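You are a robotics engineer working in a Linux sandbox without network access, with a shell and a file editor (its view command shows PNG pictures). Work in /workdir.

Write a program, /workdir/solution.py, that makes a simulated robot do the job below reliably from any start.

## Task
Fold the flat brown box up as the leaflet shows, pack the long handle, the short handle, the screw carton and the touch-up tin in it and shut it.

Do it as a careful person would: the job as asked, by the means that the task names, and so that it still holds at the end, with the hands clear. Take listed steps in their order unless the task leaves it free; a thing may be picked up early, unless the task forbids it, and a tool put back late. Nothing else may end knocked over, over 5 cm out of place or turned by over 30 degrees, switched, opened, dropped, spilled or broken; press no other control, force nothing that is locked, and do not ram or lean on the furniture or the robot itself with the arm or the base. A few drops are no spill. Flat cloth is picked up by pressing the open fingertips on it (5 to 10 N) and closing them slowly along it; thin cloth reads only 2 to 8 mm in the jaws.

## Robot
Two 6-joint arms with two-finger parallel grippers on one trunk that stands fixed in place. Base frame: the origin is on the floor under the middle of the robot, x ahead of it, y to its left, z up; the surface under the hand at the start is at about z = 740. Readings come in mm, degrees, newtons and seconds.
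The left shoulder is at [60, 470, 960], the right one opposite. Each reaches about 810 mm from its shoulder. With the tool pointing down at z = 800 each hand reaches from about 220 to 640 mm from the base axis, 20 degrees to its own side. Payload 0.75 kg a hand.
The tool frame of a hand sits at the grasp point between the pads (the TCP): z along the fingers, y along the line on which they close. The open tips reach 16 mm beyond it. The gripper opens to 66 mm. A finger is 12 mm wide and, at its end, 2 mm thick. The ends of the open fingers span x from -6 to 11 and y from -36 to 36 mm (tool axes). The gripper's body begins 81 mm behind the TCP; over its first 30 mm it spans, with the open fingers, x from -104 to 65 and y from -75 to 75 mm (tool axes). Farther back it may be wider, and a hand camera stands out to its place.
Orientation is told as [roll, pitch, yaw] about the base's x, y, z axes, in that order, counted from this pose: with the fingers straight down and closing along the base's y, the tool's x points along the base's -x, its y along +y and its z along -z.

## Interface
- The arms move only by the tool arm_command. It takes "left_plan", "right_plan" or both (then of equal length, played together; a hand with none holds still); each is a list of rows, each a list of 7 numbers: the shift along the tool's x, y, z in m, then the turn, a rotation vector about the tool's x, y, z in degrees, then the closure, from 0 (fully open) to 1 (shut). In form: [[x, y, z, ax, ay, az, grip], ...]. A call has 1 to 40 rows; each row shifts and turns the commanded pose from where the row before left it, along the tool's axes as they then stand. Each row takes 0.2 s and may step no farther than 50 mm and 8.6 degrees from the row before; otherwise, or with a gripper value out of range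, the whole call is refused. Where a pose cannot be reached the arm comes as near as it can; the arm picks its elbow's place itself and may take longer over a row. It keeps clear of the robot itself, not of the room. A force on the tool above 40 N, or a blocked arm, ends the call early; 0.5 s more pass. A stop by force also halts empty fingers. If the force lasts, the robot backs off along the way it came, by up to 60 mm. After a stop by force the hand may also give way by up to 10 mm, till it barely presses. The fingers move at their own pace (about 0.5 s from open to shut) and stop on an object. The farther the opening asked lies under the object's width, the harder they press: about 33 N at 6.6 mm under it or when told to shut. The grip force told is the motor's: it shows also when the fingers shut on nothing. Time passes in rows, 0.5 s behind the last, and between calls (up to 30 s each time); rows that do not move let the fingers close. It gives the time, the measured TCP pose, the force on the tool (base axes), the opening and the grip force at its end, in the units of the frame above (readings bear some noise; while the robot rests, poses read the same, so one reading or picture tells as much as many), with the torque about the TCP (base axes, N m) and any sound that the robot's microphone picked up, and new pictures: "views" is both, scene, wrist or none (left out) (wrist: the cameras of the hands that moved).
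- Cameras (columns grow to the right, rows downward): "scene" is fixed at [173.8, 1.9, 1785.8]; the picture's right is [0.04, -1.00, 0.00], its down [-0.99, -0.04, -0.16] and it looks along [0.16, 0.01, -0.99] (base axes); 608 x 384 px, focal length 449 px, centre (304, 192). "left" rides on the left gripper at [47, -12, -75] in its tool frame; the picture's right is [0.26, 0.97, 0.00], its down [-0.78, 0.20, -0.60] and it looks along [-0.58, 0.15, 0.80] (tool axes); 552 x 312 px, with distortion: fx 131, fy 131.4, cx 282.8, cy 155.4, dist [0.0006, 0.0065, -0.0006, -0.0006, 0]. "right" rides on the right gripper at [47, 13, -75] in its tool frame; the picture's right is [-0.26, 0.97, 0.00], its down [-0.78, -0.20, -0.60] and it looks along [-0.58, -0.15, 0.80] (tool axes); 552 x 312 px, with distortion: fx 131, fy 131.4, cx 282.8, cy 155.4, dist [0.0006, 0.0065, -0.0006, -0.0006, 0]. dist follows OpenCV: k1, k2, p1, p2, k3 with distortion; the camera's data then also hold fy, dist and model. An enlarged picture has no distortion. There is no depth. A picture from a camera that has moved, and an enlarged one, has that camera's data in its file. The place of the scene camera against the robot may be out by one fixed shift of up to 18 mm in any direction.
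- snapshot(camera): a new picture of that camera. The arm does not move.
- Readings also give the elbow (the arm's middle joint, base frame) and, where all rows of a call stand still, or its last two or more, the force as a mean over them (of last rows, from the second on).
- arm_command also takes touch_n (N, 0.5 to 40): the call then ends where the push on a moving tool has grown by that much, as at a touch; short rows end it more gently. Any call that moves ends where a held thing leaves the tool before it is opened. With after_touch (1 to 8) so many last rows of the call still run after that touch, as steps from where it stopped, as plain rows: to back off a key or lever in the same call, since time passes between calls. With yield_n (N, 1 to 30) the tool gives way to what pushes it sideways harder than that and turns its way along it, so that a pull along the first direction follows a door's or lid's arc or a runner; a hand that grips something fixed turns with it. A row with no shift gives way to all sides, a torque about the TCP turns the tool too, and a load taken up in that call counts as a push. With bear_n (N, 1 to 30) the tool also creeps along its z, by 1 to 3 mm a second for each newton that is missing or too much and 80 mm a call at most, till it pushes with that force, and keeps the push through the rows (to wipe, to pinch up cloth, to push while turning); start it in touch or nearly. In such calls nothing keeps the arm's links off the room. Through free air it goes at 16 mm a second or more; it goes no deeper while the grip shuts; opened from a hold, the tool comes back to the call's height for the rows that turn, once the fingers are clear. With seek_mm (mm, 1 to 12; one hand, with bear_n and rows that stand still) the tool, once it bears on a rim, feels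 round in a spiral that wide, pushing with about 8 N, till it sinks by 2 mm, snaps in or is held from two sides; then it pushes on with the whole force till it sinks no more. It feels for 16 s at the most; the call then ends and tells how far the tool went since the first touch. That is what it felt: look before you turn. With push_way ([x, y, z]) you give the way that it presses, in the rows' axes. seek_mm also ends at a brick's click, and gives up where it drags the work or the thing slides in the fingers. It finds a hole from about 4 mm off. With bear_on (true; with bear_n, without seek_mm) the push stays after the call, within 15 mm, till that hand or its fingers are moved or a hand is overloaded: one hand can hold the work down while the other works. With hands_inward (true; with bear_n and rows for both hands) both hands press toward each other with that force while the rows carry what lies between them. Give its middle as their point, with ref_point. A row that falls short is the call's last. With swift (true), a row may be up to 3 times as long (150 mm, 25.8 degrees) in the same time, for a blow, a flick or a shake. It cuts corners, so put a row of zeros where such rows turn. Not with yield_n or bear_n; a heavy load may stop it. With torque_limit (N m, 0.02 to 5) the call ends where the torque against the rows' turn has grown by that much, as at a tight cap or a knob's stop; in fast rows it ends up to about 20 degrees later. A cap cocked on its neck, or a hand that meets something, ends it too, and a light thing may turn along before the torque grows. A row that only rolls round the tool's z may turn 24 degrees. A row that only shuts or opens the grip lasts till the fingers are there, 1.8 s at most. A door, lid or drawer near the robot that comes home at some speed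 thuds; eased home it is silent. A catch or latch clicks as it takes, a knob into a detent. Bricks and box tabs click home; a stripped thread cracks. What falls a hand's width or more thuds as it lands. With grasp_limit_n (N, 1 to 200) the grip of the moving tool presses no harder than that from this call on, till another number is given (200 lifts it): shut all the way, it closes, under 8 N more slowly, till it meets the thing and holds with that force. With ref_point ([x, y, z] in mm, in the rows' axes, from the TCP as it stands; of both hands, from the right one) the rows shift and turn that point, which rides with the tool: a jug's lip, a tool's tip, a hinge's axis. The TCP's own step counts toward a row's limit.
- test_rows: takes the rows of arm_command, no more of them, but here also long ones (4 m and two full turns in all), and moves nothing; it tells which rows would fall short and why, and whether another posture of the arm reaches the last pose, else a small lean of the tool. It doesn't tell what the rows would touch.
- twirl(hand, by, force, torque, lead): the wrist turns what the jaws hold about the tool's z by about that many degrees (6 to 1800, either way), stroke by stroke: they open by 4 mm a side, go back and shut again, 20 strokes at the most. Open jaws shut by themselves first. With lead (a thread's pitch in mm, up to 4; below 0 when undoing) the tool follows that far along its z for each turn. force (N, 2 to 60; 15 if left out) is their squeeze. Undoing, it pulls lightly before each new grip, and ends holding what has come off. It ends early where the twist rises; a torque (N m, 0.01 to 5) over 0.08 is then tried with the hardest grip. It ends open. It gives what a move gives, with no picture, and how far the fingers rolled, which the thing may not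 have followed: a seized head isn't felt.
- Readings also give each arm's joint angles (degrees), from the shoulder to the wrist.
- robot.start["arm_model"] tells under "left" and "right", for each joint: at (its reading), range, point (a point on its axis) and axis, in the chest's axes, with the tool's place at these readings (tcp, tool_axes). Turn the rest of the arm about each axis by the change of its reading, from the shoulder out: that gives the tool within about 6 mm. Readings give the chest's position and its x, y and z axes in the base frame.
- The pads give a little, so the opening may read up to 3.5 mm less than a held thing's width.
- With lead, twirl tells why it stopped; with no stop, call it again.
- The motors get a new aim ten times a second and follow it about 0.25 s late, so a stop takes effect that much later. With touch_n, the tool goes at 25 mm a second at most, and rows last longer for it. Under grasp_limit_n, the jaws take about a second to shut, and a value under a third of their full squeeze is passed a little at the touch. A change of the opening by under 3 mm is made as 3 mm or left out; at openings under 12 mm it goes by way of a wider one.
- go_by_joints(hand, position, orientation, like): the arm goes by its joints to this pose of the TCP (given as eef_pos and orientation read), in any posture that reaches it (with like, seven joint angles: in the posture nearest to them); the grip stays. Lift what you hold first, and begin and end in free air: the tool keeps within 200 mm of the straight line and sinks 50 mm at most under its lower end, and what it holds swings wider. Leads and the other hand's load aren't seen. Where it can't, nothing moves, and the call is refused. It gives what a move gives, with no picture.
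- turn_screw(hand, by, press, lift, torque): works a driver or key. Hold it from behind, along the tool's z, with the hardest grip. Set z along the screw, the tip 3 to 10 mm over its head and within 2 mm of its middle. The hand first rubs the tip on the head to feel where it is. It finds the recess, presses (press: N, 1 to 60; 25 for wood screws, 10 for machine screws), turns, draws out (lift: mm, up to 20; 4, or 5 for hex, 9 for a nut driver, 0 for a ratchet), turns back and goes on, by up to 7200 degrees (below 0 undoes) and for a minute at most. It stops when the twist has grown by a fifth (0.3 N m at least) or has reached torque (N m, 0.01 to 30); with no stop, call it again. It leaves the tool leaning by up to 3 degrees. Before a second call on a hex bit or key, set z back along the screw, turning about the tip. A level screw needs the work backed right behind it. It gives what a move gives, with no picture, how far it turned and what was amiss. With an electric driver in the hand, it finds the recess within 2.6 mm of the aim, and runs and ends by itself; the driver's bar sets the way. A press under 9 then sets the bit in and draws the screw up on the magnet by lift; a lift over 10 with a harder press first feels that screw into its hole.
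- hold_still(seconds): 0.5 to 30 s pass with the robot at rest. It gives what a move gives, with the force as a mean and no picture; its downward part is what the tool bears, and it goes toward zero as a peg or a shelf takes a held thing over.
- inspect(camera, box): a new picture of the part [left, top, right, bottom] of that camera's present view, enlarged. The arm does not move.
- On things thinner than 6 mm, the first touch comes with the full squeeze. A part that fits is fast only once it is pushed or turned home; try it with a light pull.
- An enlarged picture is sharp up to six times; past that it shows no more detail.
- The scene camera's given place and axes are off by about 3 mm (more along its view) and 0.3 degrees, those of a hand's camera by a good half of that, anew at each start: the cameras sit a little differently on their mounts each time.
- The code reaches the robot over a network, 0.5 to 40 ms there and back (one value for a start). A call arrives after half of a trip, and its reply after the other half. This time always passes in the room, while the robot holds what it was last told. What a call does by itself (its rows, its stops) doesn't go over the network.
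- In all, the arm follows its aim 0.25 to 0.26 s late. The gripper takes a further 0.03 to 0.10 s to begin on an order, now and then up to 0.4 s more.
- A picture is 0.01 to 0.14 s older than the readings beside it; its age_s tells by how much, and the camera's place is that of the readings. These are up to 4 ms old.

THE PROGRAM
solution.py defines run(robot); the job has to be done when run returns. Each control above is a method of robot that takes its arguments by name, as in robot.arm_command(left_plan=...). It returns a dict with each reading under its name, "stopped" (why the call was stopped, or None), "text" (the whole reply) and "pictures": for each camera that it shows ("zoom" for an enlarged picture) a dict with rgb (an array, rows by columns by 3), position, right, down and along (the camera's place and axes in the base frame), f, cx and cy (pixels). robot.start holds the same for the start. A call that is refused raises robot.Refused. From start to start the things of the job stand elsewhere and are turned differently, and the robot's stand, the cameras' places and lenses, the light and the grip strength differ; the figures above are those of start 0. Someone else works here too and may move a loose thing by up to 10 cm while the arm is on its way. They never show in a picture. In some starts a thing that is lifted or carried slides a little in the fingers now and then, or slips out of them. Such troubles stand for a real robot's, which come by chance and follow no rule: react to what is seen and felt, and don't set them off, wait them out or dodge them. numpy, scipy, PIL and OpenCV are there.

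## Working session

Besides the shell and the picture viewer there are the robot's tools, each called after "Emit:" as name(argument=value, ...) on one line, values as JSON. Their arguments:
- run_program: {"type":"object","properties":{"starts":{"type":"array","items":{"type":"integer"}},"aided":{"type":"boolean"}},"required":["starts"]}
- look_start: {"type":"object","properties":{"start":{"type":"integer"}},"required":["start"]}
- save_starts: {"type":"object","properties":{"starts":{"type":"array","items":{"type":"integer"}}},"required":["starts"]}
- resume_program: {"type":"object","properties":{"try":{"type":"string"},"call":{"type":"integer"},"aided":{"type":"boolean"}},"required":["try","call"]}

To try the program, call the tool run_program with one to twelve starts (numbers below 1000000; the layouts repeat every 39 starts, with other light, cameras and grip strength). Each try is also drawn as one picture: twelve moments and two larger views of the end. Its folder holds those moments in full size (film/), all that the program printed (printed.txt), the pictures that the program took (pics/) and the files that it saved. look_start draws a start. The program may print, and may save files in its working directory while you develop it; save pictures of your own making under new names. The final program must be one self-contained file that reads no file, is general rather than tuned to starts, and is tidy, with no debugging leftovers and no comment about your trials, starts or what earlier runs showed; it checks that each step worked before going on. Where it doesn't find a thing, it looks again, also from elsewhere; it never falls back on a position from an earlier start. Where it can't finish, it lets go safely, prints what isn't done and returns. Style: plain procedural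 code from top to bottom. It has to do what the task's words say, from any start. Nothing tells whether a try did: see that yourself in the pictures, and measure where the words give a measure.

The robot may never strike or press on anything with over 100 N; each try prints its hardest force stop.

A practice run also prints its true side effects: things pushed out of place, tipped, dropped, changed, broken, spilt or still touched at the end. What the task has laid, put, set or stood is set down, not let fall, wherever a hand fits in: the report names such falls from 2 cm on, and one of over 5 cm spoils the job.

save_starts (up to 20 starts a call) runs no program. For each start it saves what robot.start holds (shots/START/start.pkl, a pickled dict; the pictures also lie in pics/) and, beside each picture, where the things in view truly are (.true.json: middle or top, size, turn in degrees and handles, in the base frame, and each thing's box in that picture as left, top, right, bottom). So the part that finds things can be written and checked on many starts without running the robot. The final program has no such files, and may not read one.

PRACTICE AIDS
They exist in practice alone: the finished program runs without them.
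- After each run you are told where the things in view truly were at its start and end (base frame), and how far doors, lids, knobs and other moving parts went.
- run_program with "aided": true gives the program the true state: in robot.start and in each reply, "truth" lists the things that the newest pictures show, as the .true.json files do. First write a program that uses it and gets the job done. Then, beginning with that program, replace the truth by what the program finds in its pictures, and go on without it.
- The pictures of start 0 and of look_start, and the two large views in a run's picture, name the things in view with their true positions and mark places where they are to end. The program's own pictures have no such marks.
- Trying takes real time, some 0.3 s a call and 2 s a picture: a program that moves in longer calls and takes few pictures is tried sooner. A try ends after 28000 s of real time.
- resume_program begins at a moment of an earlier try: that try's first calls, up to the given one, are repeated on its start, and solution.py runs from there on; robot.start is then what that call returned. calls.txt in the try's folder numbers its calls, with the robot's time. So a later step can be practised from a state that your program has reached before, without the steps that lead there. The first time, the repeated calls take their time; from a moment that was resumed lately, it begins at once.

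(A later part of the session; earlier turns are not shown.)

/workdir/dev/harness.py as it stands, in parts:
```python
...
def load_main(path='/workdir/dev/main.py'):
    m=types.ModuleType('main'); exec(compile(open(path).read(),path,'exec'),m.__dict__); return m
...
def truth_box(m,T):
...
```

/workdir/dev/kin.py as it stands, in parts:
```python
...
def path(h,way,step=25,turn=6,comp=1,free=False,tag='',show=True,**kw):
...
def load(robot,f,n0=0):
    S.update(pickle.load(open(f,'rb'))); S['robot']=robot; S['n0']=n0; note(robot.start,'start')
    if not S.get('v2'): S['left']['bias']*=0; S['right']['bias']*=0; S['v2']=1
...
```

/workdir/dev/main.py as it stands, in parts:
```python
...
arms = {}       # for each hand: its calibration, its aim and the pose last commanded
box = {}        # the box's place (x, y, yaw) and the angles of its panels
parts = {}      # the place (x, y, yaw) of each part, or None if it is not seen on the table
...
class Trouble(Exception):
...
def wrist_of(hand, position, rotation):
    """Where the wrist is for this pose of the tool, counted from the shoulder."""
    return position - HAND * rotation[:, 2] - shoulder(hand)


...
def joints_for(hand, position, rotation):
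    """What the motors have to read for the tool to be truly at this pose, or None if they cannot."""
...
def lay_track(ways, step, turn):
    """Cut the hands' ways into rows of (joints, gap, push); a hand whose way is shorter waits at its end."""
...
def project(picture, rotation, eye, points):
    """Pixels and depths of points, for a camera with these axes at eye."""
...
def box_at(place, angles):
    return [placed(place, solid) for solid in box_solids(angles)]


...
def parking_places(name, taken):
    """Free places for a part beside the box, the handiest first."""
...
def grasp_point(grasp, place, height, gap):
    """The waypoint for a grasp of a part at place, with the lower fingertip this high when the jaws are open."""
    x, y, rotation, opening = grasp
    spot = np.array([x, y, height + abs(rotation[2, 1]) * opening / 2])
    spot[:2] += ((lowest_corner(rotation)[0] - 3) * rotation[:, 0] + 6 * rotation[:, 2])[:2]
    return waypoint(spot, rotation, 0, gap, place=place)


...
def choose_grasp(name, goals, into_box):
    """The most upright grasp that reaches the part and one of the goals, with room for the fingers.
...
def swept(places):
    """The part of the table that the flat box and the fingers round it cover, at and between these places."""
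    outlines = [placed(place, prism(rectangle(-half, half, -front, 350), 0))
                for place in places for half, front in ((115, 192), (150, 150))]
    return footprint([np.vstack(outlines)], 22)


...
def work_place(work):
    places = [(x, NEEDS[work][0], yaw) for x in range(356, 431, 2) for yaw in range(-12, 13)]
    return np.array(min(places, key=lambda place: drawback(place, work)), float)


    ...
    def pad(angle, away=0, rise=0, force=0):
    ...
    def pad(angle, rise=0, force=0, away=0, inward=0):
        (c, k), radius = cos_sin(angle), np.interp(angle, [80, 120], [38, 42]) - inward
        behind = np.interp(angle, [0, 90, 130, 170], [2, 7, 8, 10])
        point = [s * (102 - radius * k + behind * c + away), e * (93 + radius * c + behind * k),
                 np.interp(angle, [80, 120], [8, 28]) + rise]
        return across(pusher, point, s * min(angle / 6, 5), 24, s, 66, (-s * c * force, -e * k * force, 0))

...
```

```bash
cd /workdir && cat src/c_see.py
```

```text
# ---------------------------------------------------------------- pictures as maps of the table

CORNER = np.array([100, -540])      # maps have 1 mm cells, with x along the columns and y along the rows
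GRID = np.dstack([*np.meshgrid(np.arange(100, 800), np.arange(-540, 720)), np.full((1260, 700), TABLE)])


def project(picture, rotation, eye, points):
    """Pixels and depths of points, for a camera with these axes at eye."""
    seen = (points - eye) @ rotation
    depth = seen[..., 2]
    a, b = seen[..., 0] / np.maximum(depth, 1), seen[..., 1] / np.maximum(depth, 1)
    if picture.get('dist') is not None:
        k1, k2, p1, p2, k3 = picture['dist']
        square = a * a + b * b
        swell = 1 + square * (k1 + square * (k2 + square * k3))
        a, b = (a * swell + 2 * p1 * a * b + p2 * (square + 2 * a * a),
                b * swell + p1 * (square + 2 * b * b) + 2 * p2 * a * b)
    column, row = a * picture['f'] + picture['cx'], b * picture.get('fy', picture['f']) + picture['cy']
    return np.stack([column, row], -1), depth


def told_pose(picture):
    return rot(*rotvec(np.array([picture[axis] for axis in ('right', 'down', 'along')]).T)), np.array(picture['position'])


def camera_pose(camera):
    """The axes and the position of a camera as it stands now."""
    if camera == 'scene':
        return state['scene']
    position, rotation = true_pose(camera, read_joints(camera))
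    return rotation @ arms[camera]['camera axes'], position + rotation @ arms[camera]['camera']


def close_up(camera, points, pose=None):
    """An enlarged picture of the part of a camera's view that holds these points."""
    lens = state['robot'].start['pictures'][camera]
    height, width = lens['rgb'].shape[:2]
    pixels = project(lens, *(pose or camera_pose(camera)), points)[0]
    low = np.clip(pixels.min(0), 0, [width - 60, height - 40])
    high = np.clip(pixels.max(0), low + [60, 40], [width, height])
    return state['robot'].inspect(camera=camera, box=[int(x) for x in (*low, *high)])['pictures']['zoom']


def on_table(layer, picture, rotation, eye, cells=GRID):
    """The values of a picture's layer at these cells of the table; 0 where they are out of view."""
    pixels, depth = project(picture, rotation, eye, cells)
    pixels = np.where(depth[..., None] > 20, np.clip(pixels - .5, -9, 9999), -9).astype(np.float32)
    return cv2.remap(layer, pixels, None, cv2.INTER_LINEAR)


def warmth_and_light(picture):
    """Warmth is about 0.25 for card and brass, 0.08 for white, grey and black, and 0 for the blue table."""
    rgb = cv2.GaussianBlur(picture['rgb'].astype(np.float32), (0, 0), .75)
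    light = rgb.sum(-1)
    layers = np.dstack([(rgb[..., 0] - rgb[..., 2]) / (light + 15), light])
    for sample in (on_table(layers, picture, *told_pose(picture), GRID[40:1150:4, 185:400:4]), layers):
        bluish = sample[(sample[..., 0] < .03) & (sample[..., 1] > 120), 0]
        if len(bluish) > 100:
            return layers[..., 0] - np.percentile(bluish, 35), light
    return layers[..., 0] + .06, light


def distance_to(mask):
    return cv2.distanceTransform((~mask).astype(np.uint8), cv2.DIST_L2, 3)


def grown(mask, by):
    return distance_to(mask) <= by


def shrunk(mask, by):
    return ~grown(~mask, by)


def map_of(picture, rotation, eye):
    """A picture laid onto the table, as evidence for card, for pale things and for any thing (+) or bare table (-)."""
    warmth, light = cv2.split(on_table(np.dstack(warmth_and_light(picture)), picture, rotation, eye))
    distance = np.linalg.norm(GRID - eye, axis=2)
    weight = np.clip(picture['f'] * (eye[2] - TABLE) / distance ** 2, 0, 1) * np.clip((light - 60) / 50, 0, 1)
    stripe = (warmth < -.13) & (light > 60)     # the deep blue band on the screw carton
    blue = (warmth < .04) & (light > 90) & ~stripe
    share = cv2.blur(blue.astype(np.float32), (91, 91))
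    usual = (cv2.blur(light * blue, (91, 91)) + .02 * np.median(light[blue] if blue.any() else 250)) / (share + .02)
    pale = np.clip((light / usual - 1.35) / .2, -1, 1)
    grey = grown(shrunk(~blue & (warmth < .16), 2.5), 4)
    card = np.clip((warmth - .13) / .07, -1, 1) * ~grey
    white = shrunk(grown(shrunk((pale > 0) & (warmth < .16) | stripe, 1), 8), 7)
    thing = np.where(white, 1, np.maximum(card, pale * (pale > 0) - (pale <= 0)))
    maps = dict(card=card, thing=thing, pale=np.where(white, 1, -abs(card)), paper=np.where(white, 1, -1 * blue))
    return dict({key: (value * weight).astype(np.float32) for key, value in maps.items()}, eye=eye, blue=blue & ~white)


def view(camera, points):
    """Take a close-up of these points and lay it onto the table."""
    return map_of(close_up(camera, points), *camera_pose(camera))


def silhouette(solids, eye, border=0):
    """What these solids hide of the table from eye, as a mask and the window of the map that it belongs to."""
    outlines = []
    for solid in solids:
        stretch = (eye[2] - TABLE) / np.maximum(eye[2] - solid[:, 2:], 40)
        outlines.append(eye[:2] + (solid[:, :2] - eye[:2]) * stretch - CORNER)
    corners, size = np.vstack(outlines), np.array(GRID.shape[1::-1])
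    low = np.clip(corners.min(0) - border - 1, 0, size - 1).astype(int)
    high = np.clip(corners.max(0) + border + 2, low + 1, size).astype(int)
    mask = np.zeros((high - low)[::-1], np.uint8)
    for outline in outlines:
        cv2.fillConvexPoly(mask, cv2.convexHull(((outline - low) * 16).astype(np.int32)), 1, shift=4)
    return mask, np.s_[low[1]:high[1], low[0]:high[0]]


def footprint(solids, margin, eye=(0, 0, 1e6)):
    """The silhouette of these solids with a margin round it, as a mask of the whole map."""
    whole = np.zeros(GRID.shape[:2], bool)
    if solids:
        mask, window = silhouette(solids, np.array(eye), margin)
        whole[window] = grown(mask > 0, margin)
    return whole


def covered(solids, views, key):
    """All the evidence that the solids' silhouettes cover."""
    total = 0
    for seen in views:
        mask, window = silhouette(solids, seen['eye'])
        total += cv2.mean(seen[key][window], mask)[0] * cv2.countNonZero(mask)
    return total


def agreement(solids, views, key):
    """From 1 for an outline that lies on the edges in the views, down to 0 for one that is not seen there."""
    support = seen_at_all = length = 0
    for seen in views:
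        mask, window = silhouette(solids, seen['eye'], 9)
        inside = mask > 0
        for sign, band in ((1, shrunk(inside, 1.5) & ~shrunk(inside, 7)), (-1, grown(inside, 8) & ~grown(inside, 2.5))):
            support += sign * seen[key][window][band].sum()
            seen_at_all += abs(seen[key][window][band]).sum()
            length += band.sum() / len(views)
    return support / max(seen_at_all, .1 * length, 1)


def climb(score, values, steps, halvings=4):
    """Improve the values one at a time, in ever finer steps."""
    values, steps = np.array(values, float), np.array(steps, float)
    best = score(values)
    for _ in range(halvings + 1):
        for _ in range(8):
            before = best
            for step in np.diag(steps):
                for sign in (1, -1):
                    while (trial := score(values + sign * step)) > best:
                        best, values = trial, values + sign * step
            if best == before:
                break
        steps /= 2
    return values


def merged(views, key, height):
    """The views' evidence as one map, for things at this height over the table."""
    total, weight = np.zeros(GRID.shape[:2], np.float32), 1e-6
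    for seen in views:
        scale = 1 - height / (seen['eye'][2] - TABLE)
        shift = (seen['eye'][:2] - CORNER) * (1 - scale)
        layer = cv2.warpAffine(seen[key], np.array([[scale, 0, shift[0]], [0, scale, shift[1]]]), GRID.shape[1::-1])
        total, weight = total + layer, weight + abs(layer)
    return total / np.maximum(weight, .1)


def search(solids, inner, outer, allowed, yaws, cell):
    """The allowed place where the solids' footprint best covers one map and stands out from another; and how well."""
    inner, outer, allowed = (cv2.resize(layer.astype(np.float32), None, fx=1 / cell, fy=1 / cell,
                                        interpolation=cv2.INTER_AREA) for layer in (inner, outer, allowed))
    reach = int((np.linalg.norm(np.vstack(solids)[:, :2], axis=1).max() + 16) / cell)
    best, place = -9, None
    for yaw in yaws:
        stamp = np.zeros((2 * reach + 1,) * 2, np.uint8)
        for solid in solids:
            outline = (solid @ rot(z=yaw).T)[:, :2] / cell + reach
            cv2.fillConvexPoly(stamp, cv2.convexHull((outline * 16).astype(np.int32)), 1, shift=4)
        ring = grown(stamp > 0, 14 / cell) & ~grown(stamp > 0, 5 / cell)
        inside = cv2.filter2D(inner, -1, stamp / stamp.sum(), borderType=cv2.BORDER_CONSTANT)
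        clear = -cv2.filter2D(outer, -1, ring / ring.sum(), borderType=cv2.BORDER_CONSTANT)
        score = (inside + clear) / 4 + np.minimum(inside, clear) / 2
        _, top, _, spot = cv2.minMaxLoc(np.where(allowed > .5, score, -2))
        if top > best:
            best, place = top, np.array([*(CORNER + (np.array(spot) + .5) * cell - .5), yaw])
    return place, best


# ---------------------------------------------------------------- finding the box

def box_at(place, angles):
    return [placed(place, solid) for solid in box_solids(angles)]


def fit_box(views, place, free=(), changed=()):
    """The box's place and angles that best explain the views. Free panels may be a little off, changed ones anywhere."""
    believed = np.array([box['angles'][name] for name in free])
    least = np.array([-45 if name.endswith(' ear') else 0 for name in free])
    most = np.array([93 if name in ('back wall', 'lid', 'front wall') else 150 for name in free])

    def score(values):
        beyond = values[3:] - np.clip(values[3:], least, most)
        doubt = np.minimum(((values[3:] - believed) / 10) ** 2, 9).sum() + 20 * abs(beyond).sum()
        angles = dict(box['angles'], **dict(zip(free, values[3:])))
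        return covered(box_at(values[:3], angles), views, 'card') - 12 * doubt

    values = np.r_[climb(lambda moved: score(np.r_[moved, believed]), place, [4, 4, 1], 1), believed]
    trials = np.array([values])
    for name in changed:
        angles = np.arange(0, most[free.index(name)], 6 * len(changed))
        trials = np.repeat(trials, len(angles), 0)
        trials[:, 3 + free.index(name)] = np.resize(angles, len(trials))
    values = max([values, *trials], key=score)
    values = climb(score, values, [2, 2, .6] + [6] * len(free), 3)
    angles = dict(box['angles'], **dict(zip(free, values[3:])))
    return values[:3], angles, agreement(box_at(values[:3], angles), views, 'card')


def search_box(views, allowed):
    card = merged(views, 'card', 0)
    return search(box_solids(box['angles']), card, card, allowed, range(-180, 180, 3), 4)[0]


def table_corners(x0, x1, y0, y1):
    return placed((0, 0, 0), prism(rectangle(x0, x1, y0, y1), 30))


def viewpoint(hand, x, y, height, lean):
    """A waypoint for looking down from this height over the table, toward the other hand's side."""
    s = SIDE[hand]
    return waypoint([x, y, height], rot(x=-s * lean) @ rot(z=-s * 90) @ DOWN, gap=66, place=(0, 0, 0))


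def stand_aside():
    go(**{hand: [viewpoint(hand, 330, s * 380, 230, 0)] for hand, s in SIDE.items()})


def find_blank():
    """Find the flat box anywhere on the table, with more cameras from more sides if need be."""
    views = []
    stand_aside()
    for y, lean in ((None, 0), (330, 10), (150, 25)):
        if y is not None:
            go(left=[viewpoint('left', 380, y, 300, lean)] * 2)
            views.append(view('left', table_corners(110, 680, -220, 700)))
        views.append(view('scene', table_corners(110, 680, -220, 700)))
        place, _, sure = fit_box(views, search_box(views, GRID[..., 0] < 620))
        if sure > .6:
            box['place'] = place
            return
    raise Trouble('the flat box was not found')


def stand_back(farther=0):
    """Take both hands to where their cameras look down at the box from its two ends."""
    x, y = np.clip(box['place'][:2], [350, -90], [410, 230])
    beyond = 330 if box['angles']['front wall'] > 60 and y < 0 else 230
    goals = {'left': viewpoint('left', x, y + beyond + farther, 220, 30),
             'right': viewpoint('right', x, min(y, 100) - 170 - farther, 220, 36)}
    try:
        go(*[[goal] for goal in goals.values()], turn=8)
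    except Trouble:
        let_go()
        state['adrift'] = True
    if state['adrift']:
        for hand, goal in goals.items():
            swing(hand, *goal[:2])
        go(*[[goal] for goal in goals.values()])
        state['adrift'] = False


def look_at_box(*changed):
    """Measure where the box is and how its panels stand; changed names the panels that were just worked on."""
    free = [name for name, (parent, *_) in PANELS.items()
            if name in changed or box['angles'][name] > 3 or name.endswith(' ear') and box['angles'][parent] > 30]
    for farther, margin in ((0, 45), (70, 150), (140, 150)):
        stand_back(farther)
        corners = np.vstack(box_at(box['place'], box['angles']))
        around = np.vstack([corners + [dx, dy, 0] for dx in (-margin, margin) for dy in (-margin, margin)])
        views = [view(camera, around) for camera in ('scene', 'left', 'right')]
        place = box['place']
        if farther:
            place = search_box(views, np.linalg.norm(GRID[..., :2] - place[:2], axis=2) < 160)
        place, angles, sure = fit_box(views, place, free, changed)
        if sure > .75:
            box.update(place=place, angles=angles)
            return
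    raise Trouble('the box was not found again')


# ---------------------------------------------------------------- calibrating hands and cameras on the flat box

def blank_marks():
    """Marks (point, normal, tangent) on the flat box's outer edge and on its dark slits."""
    flat = footprint(box_at((450, 0, 0), dict.fromkeys(PANELS, 0)), 0)
    edge = []
    for name, (*_, shape) in PANELS.items():
        outline = shape[len(shape) // 2:]
        for start, end in zip(outline, np.roll(outline, -1, 0)):
            length = np.linalg.norm(end - start)
            normal = np.cross(end - start, [0, 0, 1]) / length
            normal *= np.sign(normal @ (start - outline.mean(0)))
            for point in np.linspace(start, end, 2 * max(1, int(length / 4)) + 1)[1::2]:
                column, row = np.round((point + 5 * normal)[:2] + [450, 0] - CORNER).astype(int)
                if not flat[row, column] and not (name == 'inner wall' and 35 < abs(point[0]) < 76):
                    edge.append((point, normal, (end - start) / length))
    slits = [((s * u, -84.75, 2.2), (0, 1, 0), (1, 0, 0)) for s in END for u in range(40, 72, 3)]
    slits += [((s * 102.5, v, 2.5), (1, 0, 0), (0, 1, 0)) for s in END for v in range(96, 136, 4)]
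    return np.array(edge), np.array(slits)


EDGE, SLITS = blank_marks()


def profiles(picture, rotation, eye, marks, layers, reach):
    """For the marks in view: which they are, their pixels, their normals there and the layers sampled along these."""
    points, normals, tangents = marks.transpose(1, 0, 2)
    pixels, depth = project(picture, rotation, eye, points)
    tangent = project(picture, rotation, eye, points + tangents)[0] - pixels
    normal = tangent[:, ::-1] * [1, -1] / (np.linalg.norm(tangent, axis=1, keepdims=True) + 1e-9)
    normal *= np.sign(((project(picture, rotation, eye, points + normals)[0] - pixels) * normal).sum(1, keepdims=True))
    shown = (depth > 20) & (pixels > 4).all(1) & (pixels < np.array(layers[0].shape[::-1]) - 4).all(1)
    spots = pixels[shown, None] + np.arange(-reach, reach + .1, .5)[:, None] * normal[shown, None] - .5
    samples = [map_coordinates(layer, [spots[..., 1], spots[..., 0]], order=1, mode='nearest') for layer in layers]
    return points[shown], pixels[shown], normal[shown], *samples


def peaks(response, least):
    """For each row of half-pixel samples: how far its peak lies from the middle, and whether it is a clear one."""
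    rows, top = np.arange(len(response)), response.argmax(1)
    inner = np.clip(top, 1, response.shape[1] - 2)
    before, at, after = (response[rows, inner + k] for k in (-1, 0, 1))
    offset = (inner - (response.shape[1] - 1) / 2) / 2 + (before - after) / np.minimum(before - 2 * at + after, -1e-6) / 4
    return offset[:, None], (at > least) & (top == inner)


def locate_camera(picture, rotation, eye, reaches, loose=5):
    """Refine a camera's pose in the box frame on the flat box's edges. Gives the pose and its spread, or None."""
    layers = warmth_and_light(picture)
    change = np.zeros(6)
    for reach in reaches:
        pose = rot(*change[3:]) @ rotation, eye + change[:3]
        marks = EDGE.copy()
        marks[((pose[1] - EDGE[:, 0]) * EDGE[:, 1]).sum(1) > 0, 0, 2] = .5     # an edge that faces the camera shows its foot
        points, pixels, normals, warmth, light = profiles(picture, *pose, marks, layers, reach + 3)
        plausible = (warmth[:, :-12] > .17) & (warmth[:, 12:] < .07) & (light[:, 12:] > 100)
        offset, clear = peaks((warmth[:, 4:-8] - warmth[:, 8:-4]) * plausible, .05)
        found = [(points[clear], (pixels + offset * normals)[clear], normals[clear])]
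        if reach <= 6:
            points, pixels, normals, warmth, light = profiles(picture, *pose, SLITS, layers, 8)
            beside = np.minimum(light[:, :1], light[:, -1:])
            dark = np.maximum(.85 * beside - light, 0)
            clear = (warmth[:, 0] > .17) & (warmth[:, -1] > .17) & (dark > .15 * beside).any(1)
            offset = dark @ np.arange(-8, 8.1, .5)[:, None] / (dark.sum(1, keepdims=True) + 1e-6)
            found.append((points[clear], (pixels + offset * normals)[clear], normals[clear]))
        points, targets, normals = (np.vstack(column) for column in zip(*found))
        if len(points) < 15:
            return None

        def misfit(values):
            pixels = project(picture, rot(*values[3:]) @ rotation, eye + values[:3], points)[0]
            soft = max(.4, reach / 8)
            return np.r_[soft * np.arcsinh(((pixels - targets) * normals).sum(1) / soft), values[:3] / 30, values[3:] / loose]

        fit = least_squares(misfit, change, max_nfev=20)
        change = fit.x
    if (abs(fit.fun) < .7).sum() < 70:
        return None
    return rot(*change[3:]) @ rotation, eye + change[:3], np.sqrt(np.diag(np.linalg.inv(fit.jac.T @ fit.jac)))


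def locate_mount(hand):
    """Find where a hand's camera truly sits from the edges of the open fingertips in its picture."""
    arm, marks = arms[hand], []
    for s in (-1, 1):
        y = s * gap_of(hand) / 2
        for start, direction, normal, spots in (((-2, y, 16), (1, 0, 0), (0, 0, 1), np.linspace(1.5, 8.2, 8)),
                                                ((-2, y, 16), (-.141, 0, -1), (-1, -s, 0), np.linspace(3, 30, 14)),
                                                ((7.7, y + s * 3.16, 16), (.205, s * .431, -1), (1, s, 0),
                                                 np.linspace(3, 30, 14))):
            marks += [(start + spot * np.array(direction), normal, direction) for spot in spots]
    marks, axes, told = np.array(marks), arm['camera axes'], arm['camera']
    picture = close_up(hand, np.array([(x, y, 16) for x in (-22, 42) for y in (-55, 55)]), (axes, told))
    light = cv2.GaussianBlur(picture['rgb'].max(2).astype(np.float32), (0, 0), 1)
    for reach in (20, 10, 5, 3):
        points, pixels, normals, samples = profiles(picture, axes, arm['camera'], marks, [light], reach + 2)
        offset, clear = peaks(samples[:, 4:] - samples[:, :-4], 10)

        def misfit(eye):
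            off = project(picture, axes, eye, points)[0] - pixels - offset * normals
            return np.r_[(off * normals).sum(1)[clear], (eye - told) / 10]

        arm['camera'] = least_squares(misfit, arm['camera'], loss='cauchy', f_scale=reach / 5).x
    arm['mount'] = arm['camera']


def photograph_blank(hand, middle, higher):
    """Pictures of the flat box from many postures of the wrist, each with the joints' readings."""
    s, shots = SIDE[hand], []
    for dx, dy, z, yaw, outward, sideways in ((0, 60, 130, 45, 10, 0), (20, 0, 90, -10, 25, 10), (0, 30, 90, 90, 20, 25),
                                              (30, 40, 80, 140, 25, 20), (-30, 20, 100, 100, 20, -25),
                                              (-20, -30, 70, 60, 33, 0), (-30, 80, 140, 0, -5, 5)):
        position = np.array([middle[0] + dx, middle[1] + s * dy, TABLE + z + higher])
        bearing = np.degrees(np.arctan2(*(position - shoulder(hand))[1::-1]))
        rotation = rot(z=bearing) @ rot(s * sideways, -outward) @ rot(z=-s * yaw - bearing) @ DOWN
        go(**{hand: [(position, rotation, 66, np.zeros(3))] * 2}, turn=8, views='wrist')
        shots.append((hand, read_joints(hand), state['reply']['pictures'][hand]))
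        if 'mount' not in arms[hand] and len(shots) == 6:
            locate_mount(hand)
    go(**{hand: [stay(hand, rise=60), viewpoint(hand, 330, s * 380, 230, 0)]}, turn=8)
    return shots


def calibrate(higher=0):
    """Find the joints' offsets, the cameras' true poses and the flat box's place, so that all pictures agree."""
    def seen_from_above():
        stand_aside()
        return fit_box([view('scene', table_corners(110, 680, -220, 700))], box['place'])[0]

    find_blank()
    before = seen_from_above()
    x, y = np.clip(box['place'][0], 340, 420), box['place'][1]
    shots = photograph_blank('left', (x, max(y, 10)), higher)
    shots += photograph_blank('right', (x - 20, np.clip(y - 70, -60, 30)), higher)
    if abs(seen_from_above() - before).max() > 6:      # the box was moved meanwhile
        return False
    start = np.r_[box['place'], *[np.r_[arms[hand]['offsets'], arms[hand]['camera']] for hand in SIDE]]
    prior = np.r_[box['place'], *[np.r_[np.zeros(6), arms[hand]['mount']] for hand in SIDE]]
    spread = np.array([20, 20, 3] + ([1.5, 1.5, 1.5, 3, 3, 3] + [.5] * 3) * 2)

    def camera_in_box(values, hand, joints):
        own = values[3:12] if hand == 'left' else values[12:]
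        position, rotation = forward(hand, joints + own[:6])
        return (rot(z=-values[2]) @ rotation @ arms[hand]['camera axes'],
                relative(values[:3], position + rotation @ own[6:]))

    def misfit(values):
        terms = [(values - prior) / spread]
        for hand, joints, (rotation, eye, loose) in located:
            axes, position = camera_in_box(values, hand, joints)
            terms += [(position - eye) / (.3 + loose[:3].max() / 2), rotvec(axes @ rotation.T) / (.1 + loose[3:].max() / 2)]
        return np.concatenate(terms)

    for reaches in ((28, 18, 10, 6, 4, 3), (12, 6, 4, 3), (6, 4, 3)):
        located = [(hand, joints, locate_camera(picture, *camera_in_box(start, hand, joints), reaches))
                   for hand, joints, picture in shots]
        located = [shot for shot in located if shot[2]]
        fit = least_squares(misfit, start, loss='cauchy', f_scale=1.5)
        start = fit.x
    good = [hand for (hand, *_), off in zip(located, fit.fun[21:].reshape(-1, 6)) if abs(off).max() < 4]
    if min(good.count(hand) for hand in SIDE) < 3:
        return False
    box['place'] = fit.x[:3]
    for hand, own in zip(SIDE, fit.x[3:].reshape(2, 9)):
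        arms[hand].update(offsets=own[:6], camera=own[6:])
    calibrate_scene()
    return True


def calibrate_scene():
    """Correct the scene camera's pose, so that it sees the flat box where the hands' cameras do."""
    place = box['place']
    rotation, eye = told_pose(state['robot'].start['pictures']['scene'])
    picture = close_up('scene', placed(place, prism(rectangle(-185, 185, -230, 390), 0)))
    seen = [map_of(picture, rotation, eye)]
    flat = box_at(place, box['angles'])
    eye = eye - [*climb(lambda shift: covered([solid + [*shift, 0] for solid in flat], seen, 'card'), [0, 0], [8, 8]), 0]
    pose = locate_camera(picture, rot(z=-place[2]) @ rotation, relative(place, eye), (10, 6, 4, 3), loose=.2)
    state['scene'] = (rot(z=place[2]) @ pose[0], placed(place, pose[1])) if pose else (rotation, eye)
```

```bash
cd /workdir && cat > /tmp/t.py <<'EOF'
import sys,pickle; sys.path.insert(0,'dev')
from harness import *
m=load_main(); d=pickle.load(open('runs/087_start148/ck32.pkl','rb'))
for k in('state','arms','box','parts'): getattr(m,k).update(d[k])
m.robot_allows=lambda *a:True
places=[m.work_place(w)+[0,80*(w=='tray'),0] for w in m.NEEDS]
taken=m.swept([m.box['place'],places[0]])|m.swept(places)
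g,w,goal=m.choose_grasp('long handle',m.parking_places('long handle',taken),False)
print(g,goal,m.parts['long handle'])
for h in (3.5,12,25,45):
    p=m.grasp_point(g,m.parts['long handle'],h,0); print(h,p[0],m.joints_for('right',*p[:2]),np.linalg.norm(m.wrist_of('right',*p[:2])))
way=[m.grasp_point(g,m.parts['long handle'],h,0) for h in (3.5,12,25,45)]+[m.grasp_point(g,goal,45,0)]
m.arms['right']['joints']=m.joints_for('right',*way[0][:2])
for r in m.lay_track({'right':way[1:]},20,6): print(r['right'][0])
D=pickle.load(open('runs/087_start148/data.pkl','rb'))
for r in D:
    if 436<r['n']<455: print(r['n'],r['kind'],r['T']['flat brown box']['centre'])
EOF
python3 /tmp/t.py
```

```text
(0, 12, array([[-1. ,  0. ,  0.3],
       [ 0. ,  1. ,  0. ],
       [-0.3,  0. , -1. ]]), 38) (448, -244, 0) [467.2 -24.   -1.5]
3.5 [467.9 -12.  761. ] [ 52.4  63.6  43.3 -14.7  63.7  59.2] 581.3028563799729
12 [467.9 -12.  769.5] [ 52.4  62.8  43.3 -14.6  64.5  59. ] 581.2761079195228
25 [467.9 -12.  782.5] [ 52.4  61.6  43.2 -14.5  65.8  58.7] 581.4755826502471
45 [467.9 -12.  802.5] [ 52.4  59.9  42.6 -14.2  68.   58.1] 582.3492795068088
[ 52.4  62.8  43.3 -14.6  64.5  59. ]
[ 52.4  61.6  43.2 -14.5  65.8  58.7]
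[ 52.4  59.9  42.6 -14.2  68.   58.1]
[ 51.4  55.2  51.8 -14.7  63.3  58.2]
[ 50.4  51.4  59.4 -15.1  59.5  58. ]
[ 49.3  48.1  65.8 -15.5  56.2  57.7]
[ 48.2  45.2  71.6 -15.8  53.2  57.2]
[ 46.9  42.5  76.8 -16.1  50.4  56.5]
[ 45.6  40.   81.6 -16.3  47.9  55.7]
[ 44.2  37.7  86.1 -16.5  45.5  54.8]
[ 42.6  35.5  90.3 -16.6  43.2  53.6]
[ 41.   33.5  94.1 -16.7  41.1  52.3]
[ 39.3  31.5  97.8 -16.6  39.   50.8]
[ 37.4  29.7 101.2 -16.4  37.1  49. ]
[ 35.5  28.  104.4 -16.1  35.2  47. ]
439 look_at_box [409.0, -55.0, 741.0]
443 look_at_part [409.0, -55.0, 741.0]
452 look_at_box [330.0, -57.0, 741.0]
```

```bash
cd /workdir && ls dev; cat > dev/refit.py <<'EOF'
"refit.py run call : show the views of a look with the fitted and true outlines"
import sys,pickle; sys.path.insert(0,'/workdir/dev')
from harness import *
import cv2
m=load_main(); run,n=sys.argv[1],int(sys.argv[2])
D=pickle.load(open(f'/workdir/runs/{run}/data.pkl','rb')); r=[r for r in D if r['n']==n and r['kind']=='look_at_box'][0]
tp,ta=truth_box(m,r['T']); out=[]
for pic,R,eye in r['shots'][-3:]:
    im=pic['rgb'].copy()
    for ang,col in((r['after']['angles'],(255,0,0)),(ta,(0,255,0))):
        for s in m.box_at(r['after']['place'],ang)[1:4]:
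            px=m.project(pic,R,eye,s)[0]; cv2.polylines(im,[cv2.convexHull(px.astype(np.int32))],True,col,1)
    out.append(cv2.resize(im,(600,int(600*im.shape[0]/im.shape[1]))))
h=max(o.shape[0] for o in out); cv2.imwrite('/workdir/dev/refit.png',np.hstack([np.pad(o,((0,h-o.shape[0]),(0,0),(0,0))) for o in out])[...,::-1])
print({k:round(v) for k,v in r['after']['angles'].items()},r['parts'])
EOF
python3 dev/refit.py 087_start128 302; grep look_at_box runs/087_start128/out.txt | sed -n '12,19p' | cut -c1-150
```

```text
__pycache__
build.sh
cal1.py
cal2.py
calre.py
dry.py
dry2.py
dryall.sh
e1.py
e2.py
ed.py
edge.py
edge2.py
exp.sh
fr.py
fr2.py
fr3.py
harness.py
kin.py
kp.py
last.sh
leaf.py
lib0.py
main.py
model0.py
mont.py
moved.py
partre.py
rect.py
rl.sh
sol.sh
steps.py
sum.py
surre.py
t_margin.py
tips.py
tl.py
top.py
x83.py
x_doubleV.py
{'floor': 0, 'front wall': 80, 'wall top': 82, 'inner wall': 98, 'back wall': 0, 'lid': 0, 'flap': 66, 'near side': 91, 'near front ear': 87, 'near back ear': 92, 'near wing': 96, 'far side': 92, 'far front ear': 82, 'far back ear': 103, 'far wing': 101} {'long handle': array([ 388., -220., -180.]), 'short handle': array([ 524., -278.,  -77.]), 'screw carton': array([ 472., -352.,   90.]), 'touch-up tin': array([ 407.8, -328.8,    5. ])}
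# 183 look_at_box 1s [402.9 48.4 -3.0] err[-7.2 3.7 0.5] nS84/86 F20/22 sure 0.98
# 210 look_at_box 3s [401.9 47.9 -2.2] err[-6.4 3.6 0.6] nS89/90 fS92/94 F89/92 T85/80 I94/100 nfe90/87 ffe90/82 fbe82/89 sure 1.00
# 217 look_at_box 1s [402.1 48.1 -2.1] err[-6.0 3.3 0.9] ffe90/82 fbe82/90 sure 1.00
# 225 look_at_box 1s [402.1 48.6 -2.1] err[-3.9 3.6 0.6] ffe90/82 nbe97/93 fbe82/89 sure 0.99
# 233 look_at_box 1s [402.4 48.9 -2.1] err[-3.9 3.7 0.6] ffe90/82 fbe96/99 sure 0.99
# 239 look_at_box 1s [387.8 -49.8 0.2] err[-0.6 3.8 1.3] F89/80 ffe90/82 fbe96/102 sure 0.97
# 247 look_at_box 1s [387.8 -52.8 0.3] err[-1.4 3.7 1.4] F89/83 ffe90/82 fbe95/103 nW20/22 sure 0.95
# 261 look_at_box 1s [388.8 -52.5 -0.0] err[-1.5 4.0 1.1] F89/77 T84/67 ffe90/82 fbe95/104 nW99/100 sure 0.95
```

View /workdir/dev/refit.png

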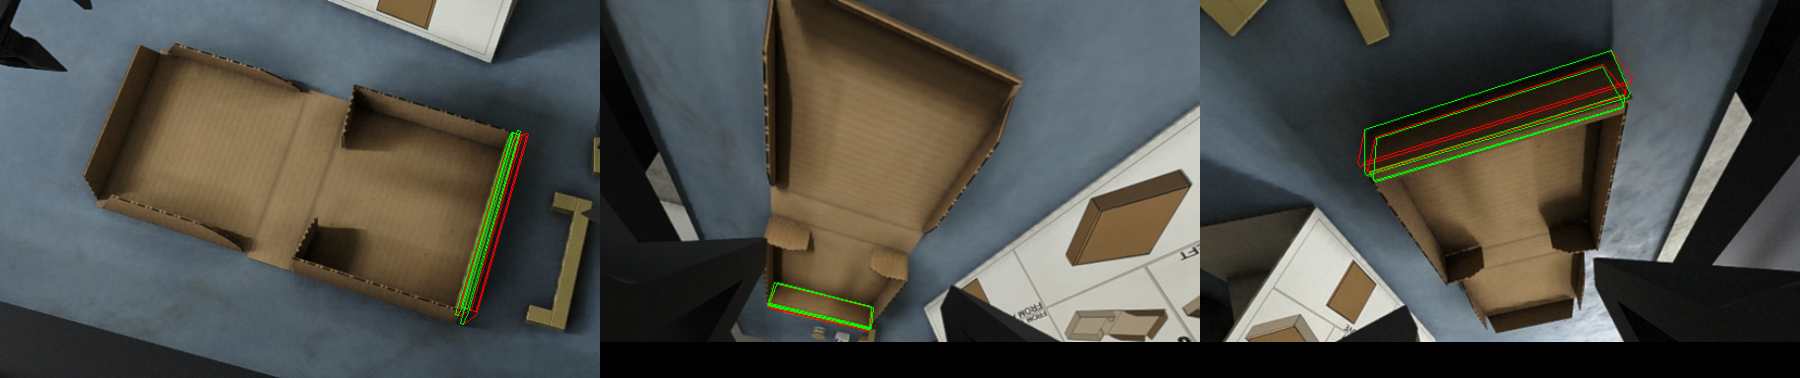

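```bash
cd /workdir && python3 - <<'EOF'
import glob,re,collections
S=collections.defaultdict(list)
for r in sorted(glob.glob('runs/0[678]*_start*')):
    if r<'runs/069': continue
    try: L=open(r+'/out.txt').read().split('\n')
    except: continue
    for l in L:
        if 'look_at_box' in l:
            for k,t,e in re.findall(r' (\w+?)(-?\d+)/(-?\d+)',l): S[k].append((int(t),int(e)))
import numpy as np
for k in ('F','nS','fS','nW','fW','P','nfe','ffe','nbe','fbe','B','L'):
    a=np.array(S[k]); print(k)
    for lo,hi in ((-10,8),(8,32),(32,62),(62,78),(78,87),(87,130)):
        b=a[(a[:,0]>=lo)&(a[:,0]<hi)]
        if len(b): print('   true',b[:,0].min(),b[:,0].max(),'n',len(b),'est',np.percentile(b[:,1],[0,2,10,50,90,100]).round())
EOF
```

```text
F
   true 13 21 n 30 est [ 4. 10. 19. 22. 27. 27.]
   true 46 55 n 20 est [47. 47. 48. 54. 55. 63.]
   true 89 90 n 69 est [70. 74. 76. 83. 92. 93.]
nS
   true -2 0 n 16 est [ 0.  0.  2.  7. 10. 12.]
   true 10 16 n 22 est [13. 13. 16. 19. 22. 24.]
   true 67 77 n 27 est [64. 65. 67. 76. 77. 78.]
   true 78 86 n 55 est [69. 73. 81. 86. 88. 88.]
   true 87 97 n 34 est [ 69.  69.  86.  90.  93. 100.]
fS
   true 8 26 n 28 est [ 0.  0. 16. 26. 36. 39.]
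   true 69 74 n 22 est [70. 70. 71. 72. 74. 77.]
   true 78 85 n 38 est [75. 76. 81. 85. 86. 88.]
   true 88 96 n 32 est [81. 82. 86. 92. 95. 98.]
nW
   true -1 1 n 9 est [ 9.  9.  9. 10. 14. 15.]
   true 9 21 n 21 est [16. 17. 18. 21. 24. 25.]
   true 50 50 n 1 est [50. 50. 50. 50. 50. 50.]
   true 82 82 n 1 est [82. 82. 82. 82. 82. 82.]
   true 92 99 n 29 est [ 88.  89.  93.  99. 100. 101.]
fW
   true 19 24 n 20 est [10. 11. 15. 22. 31. 34.]
   true 88 99 n 41 est [ 88.  88.  90.  99. 101. 103.]
P
   true 0 0 n 3 est [0. 0. 0. 0. 0. 0.]
   true 67 68 n 26 est [63. 64. 64. 67. 75. 81.]
   true 86 86 n 2 est [88. 88. 88. 88. 88. 88.]
   true 87 89 n 17 est [88. 88. 88. 88. 88. 88.]
nfe
   true -10 -9 n 20 est [-10. -10.  -9.  -8.  -5.   2.]
   true 81 86 n 51 est [73. 73. 74. 77. 92. 96.]
   true 87 94 n 213 est [70. 74. 76. 81. 90. 96.]
ffe
   true -9 -4 n 17 est [-8. -8. -7. -4. -4. -3.]
   true 79 85 n 51 est [58. 58. 61. 76. 86. 88.]
   true 90 90 n 234 est [55. 63. 76. 82. 83. 88.]
nbe
   true -10 -9 n 18 est [-11. -11. -10.  -8.  -8.  -3.]
   true 84 86 n 15 est [87. 87. 88. 88. 88. 88.]
   true 87 97 n 64 est [ 86.  86.  88.  93. 107. 110.]
fbe
   true -9 -4 n 17 est [-7. -7. -5. -4. -2. -2.]
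   true 80 85 n 59 est [82. 82. 85. 89. 94. 98.]
   true 90 97 n 118 est [ 80.  80.  92. 104. 105. 116.]
B
   true -9 4 n 61 est [ 0.  0.  0.  0. 22. 22.]
   true 23 23 n 1 est [22. 22. 22. 22. 22. 22.]
   true 87 91 n 19 est [87. 87. 88. 90. 92. 93.]
L
   true -1 -1 n 19 est [ 0.  0.  0.  0. 12. 12.]
   true 92 94 n 19 est [87. 87. 87. 90. 92. 93.]
```

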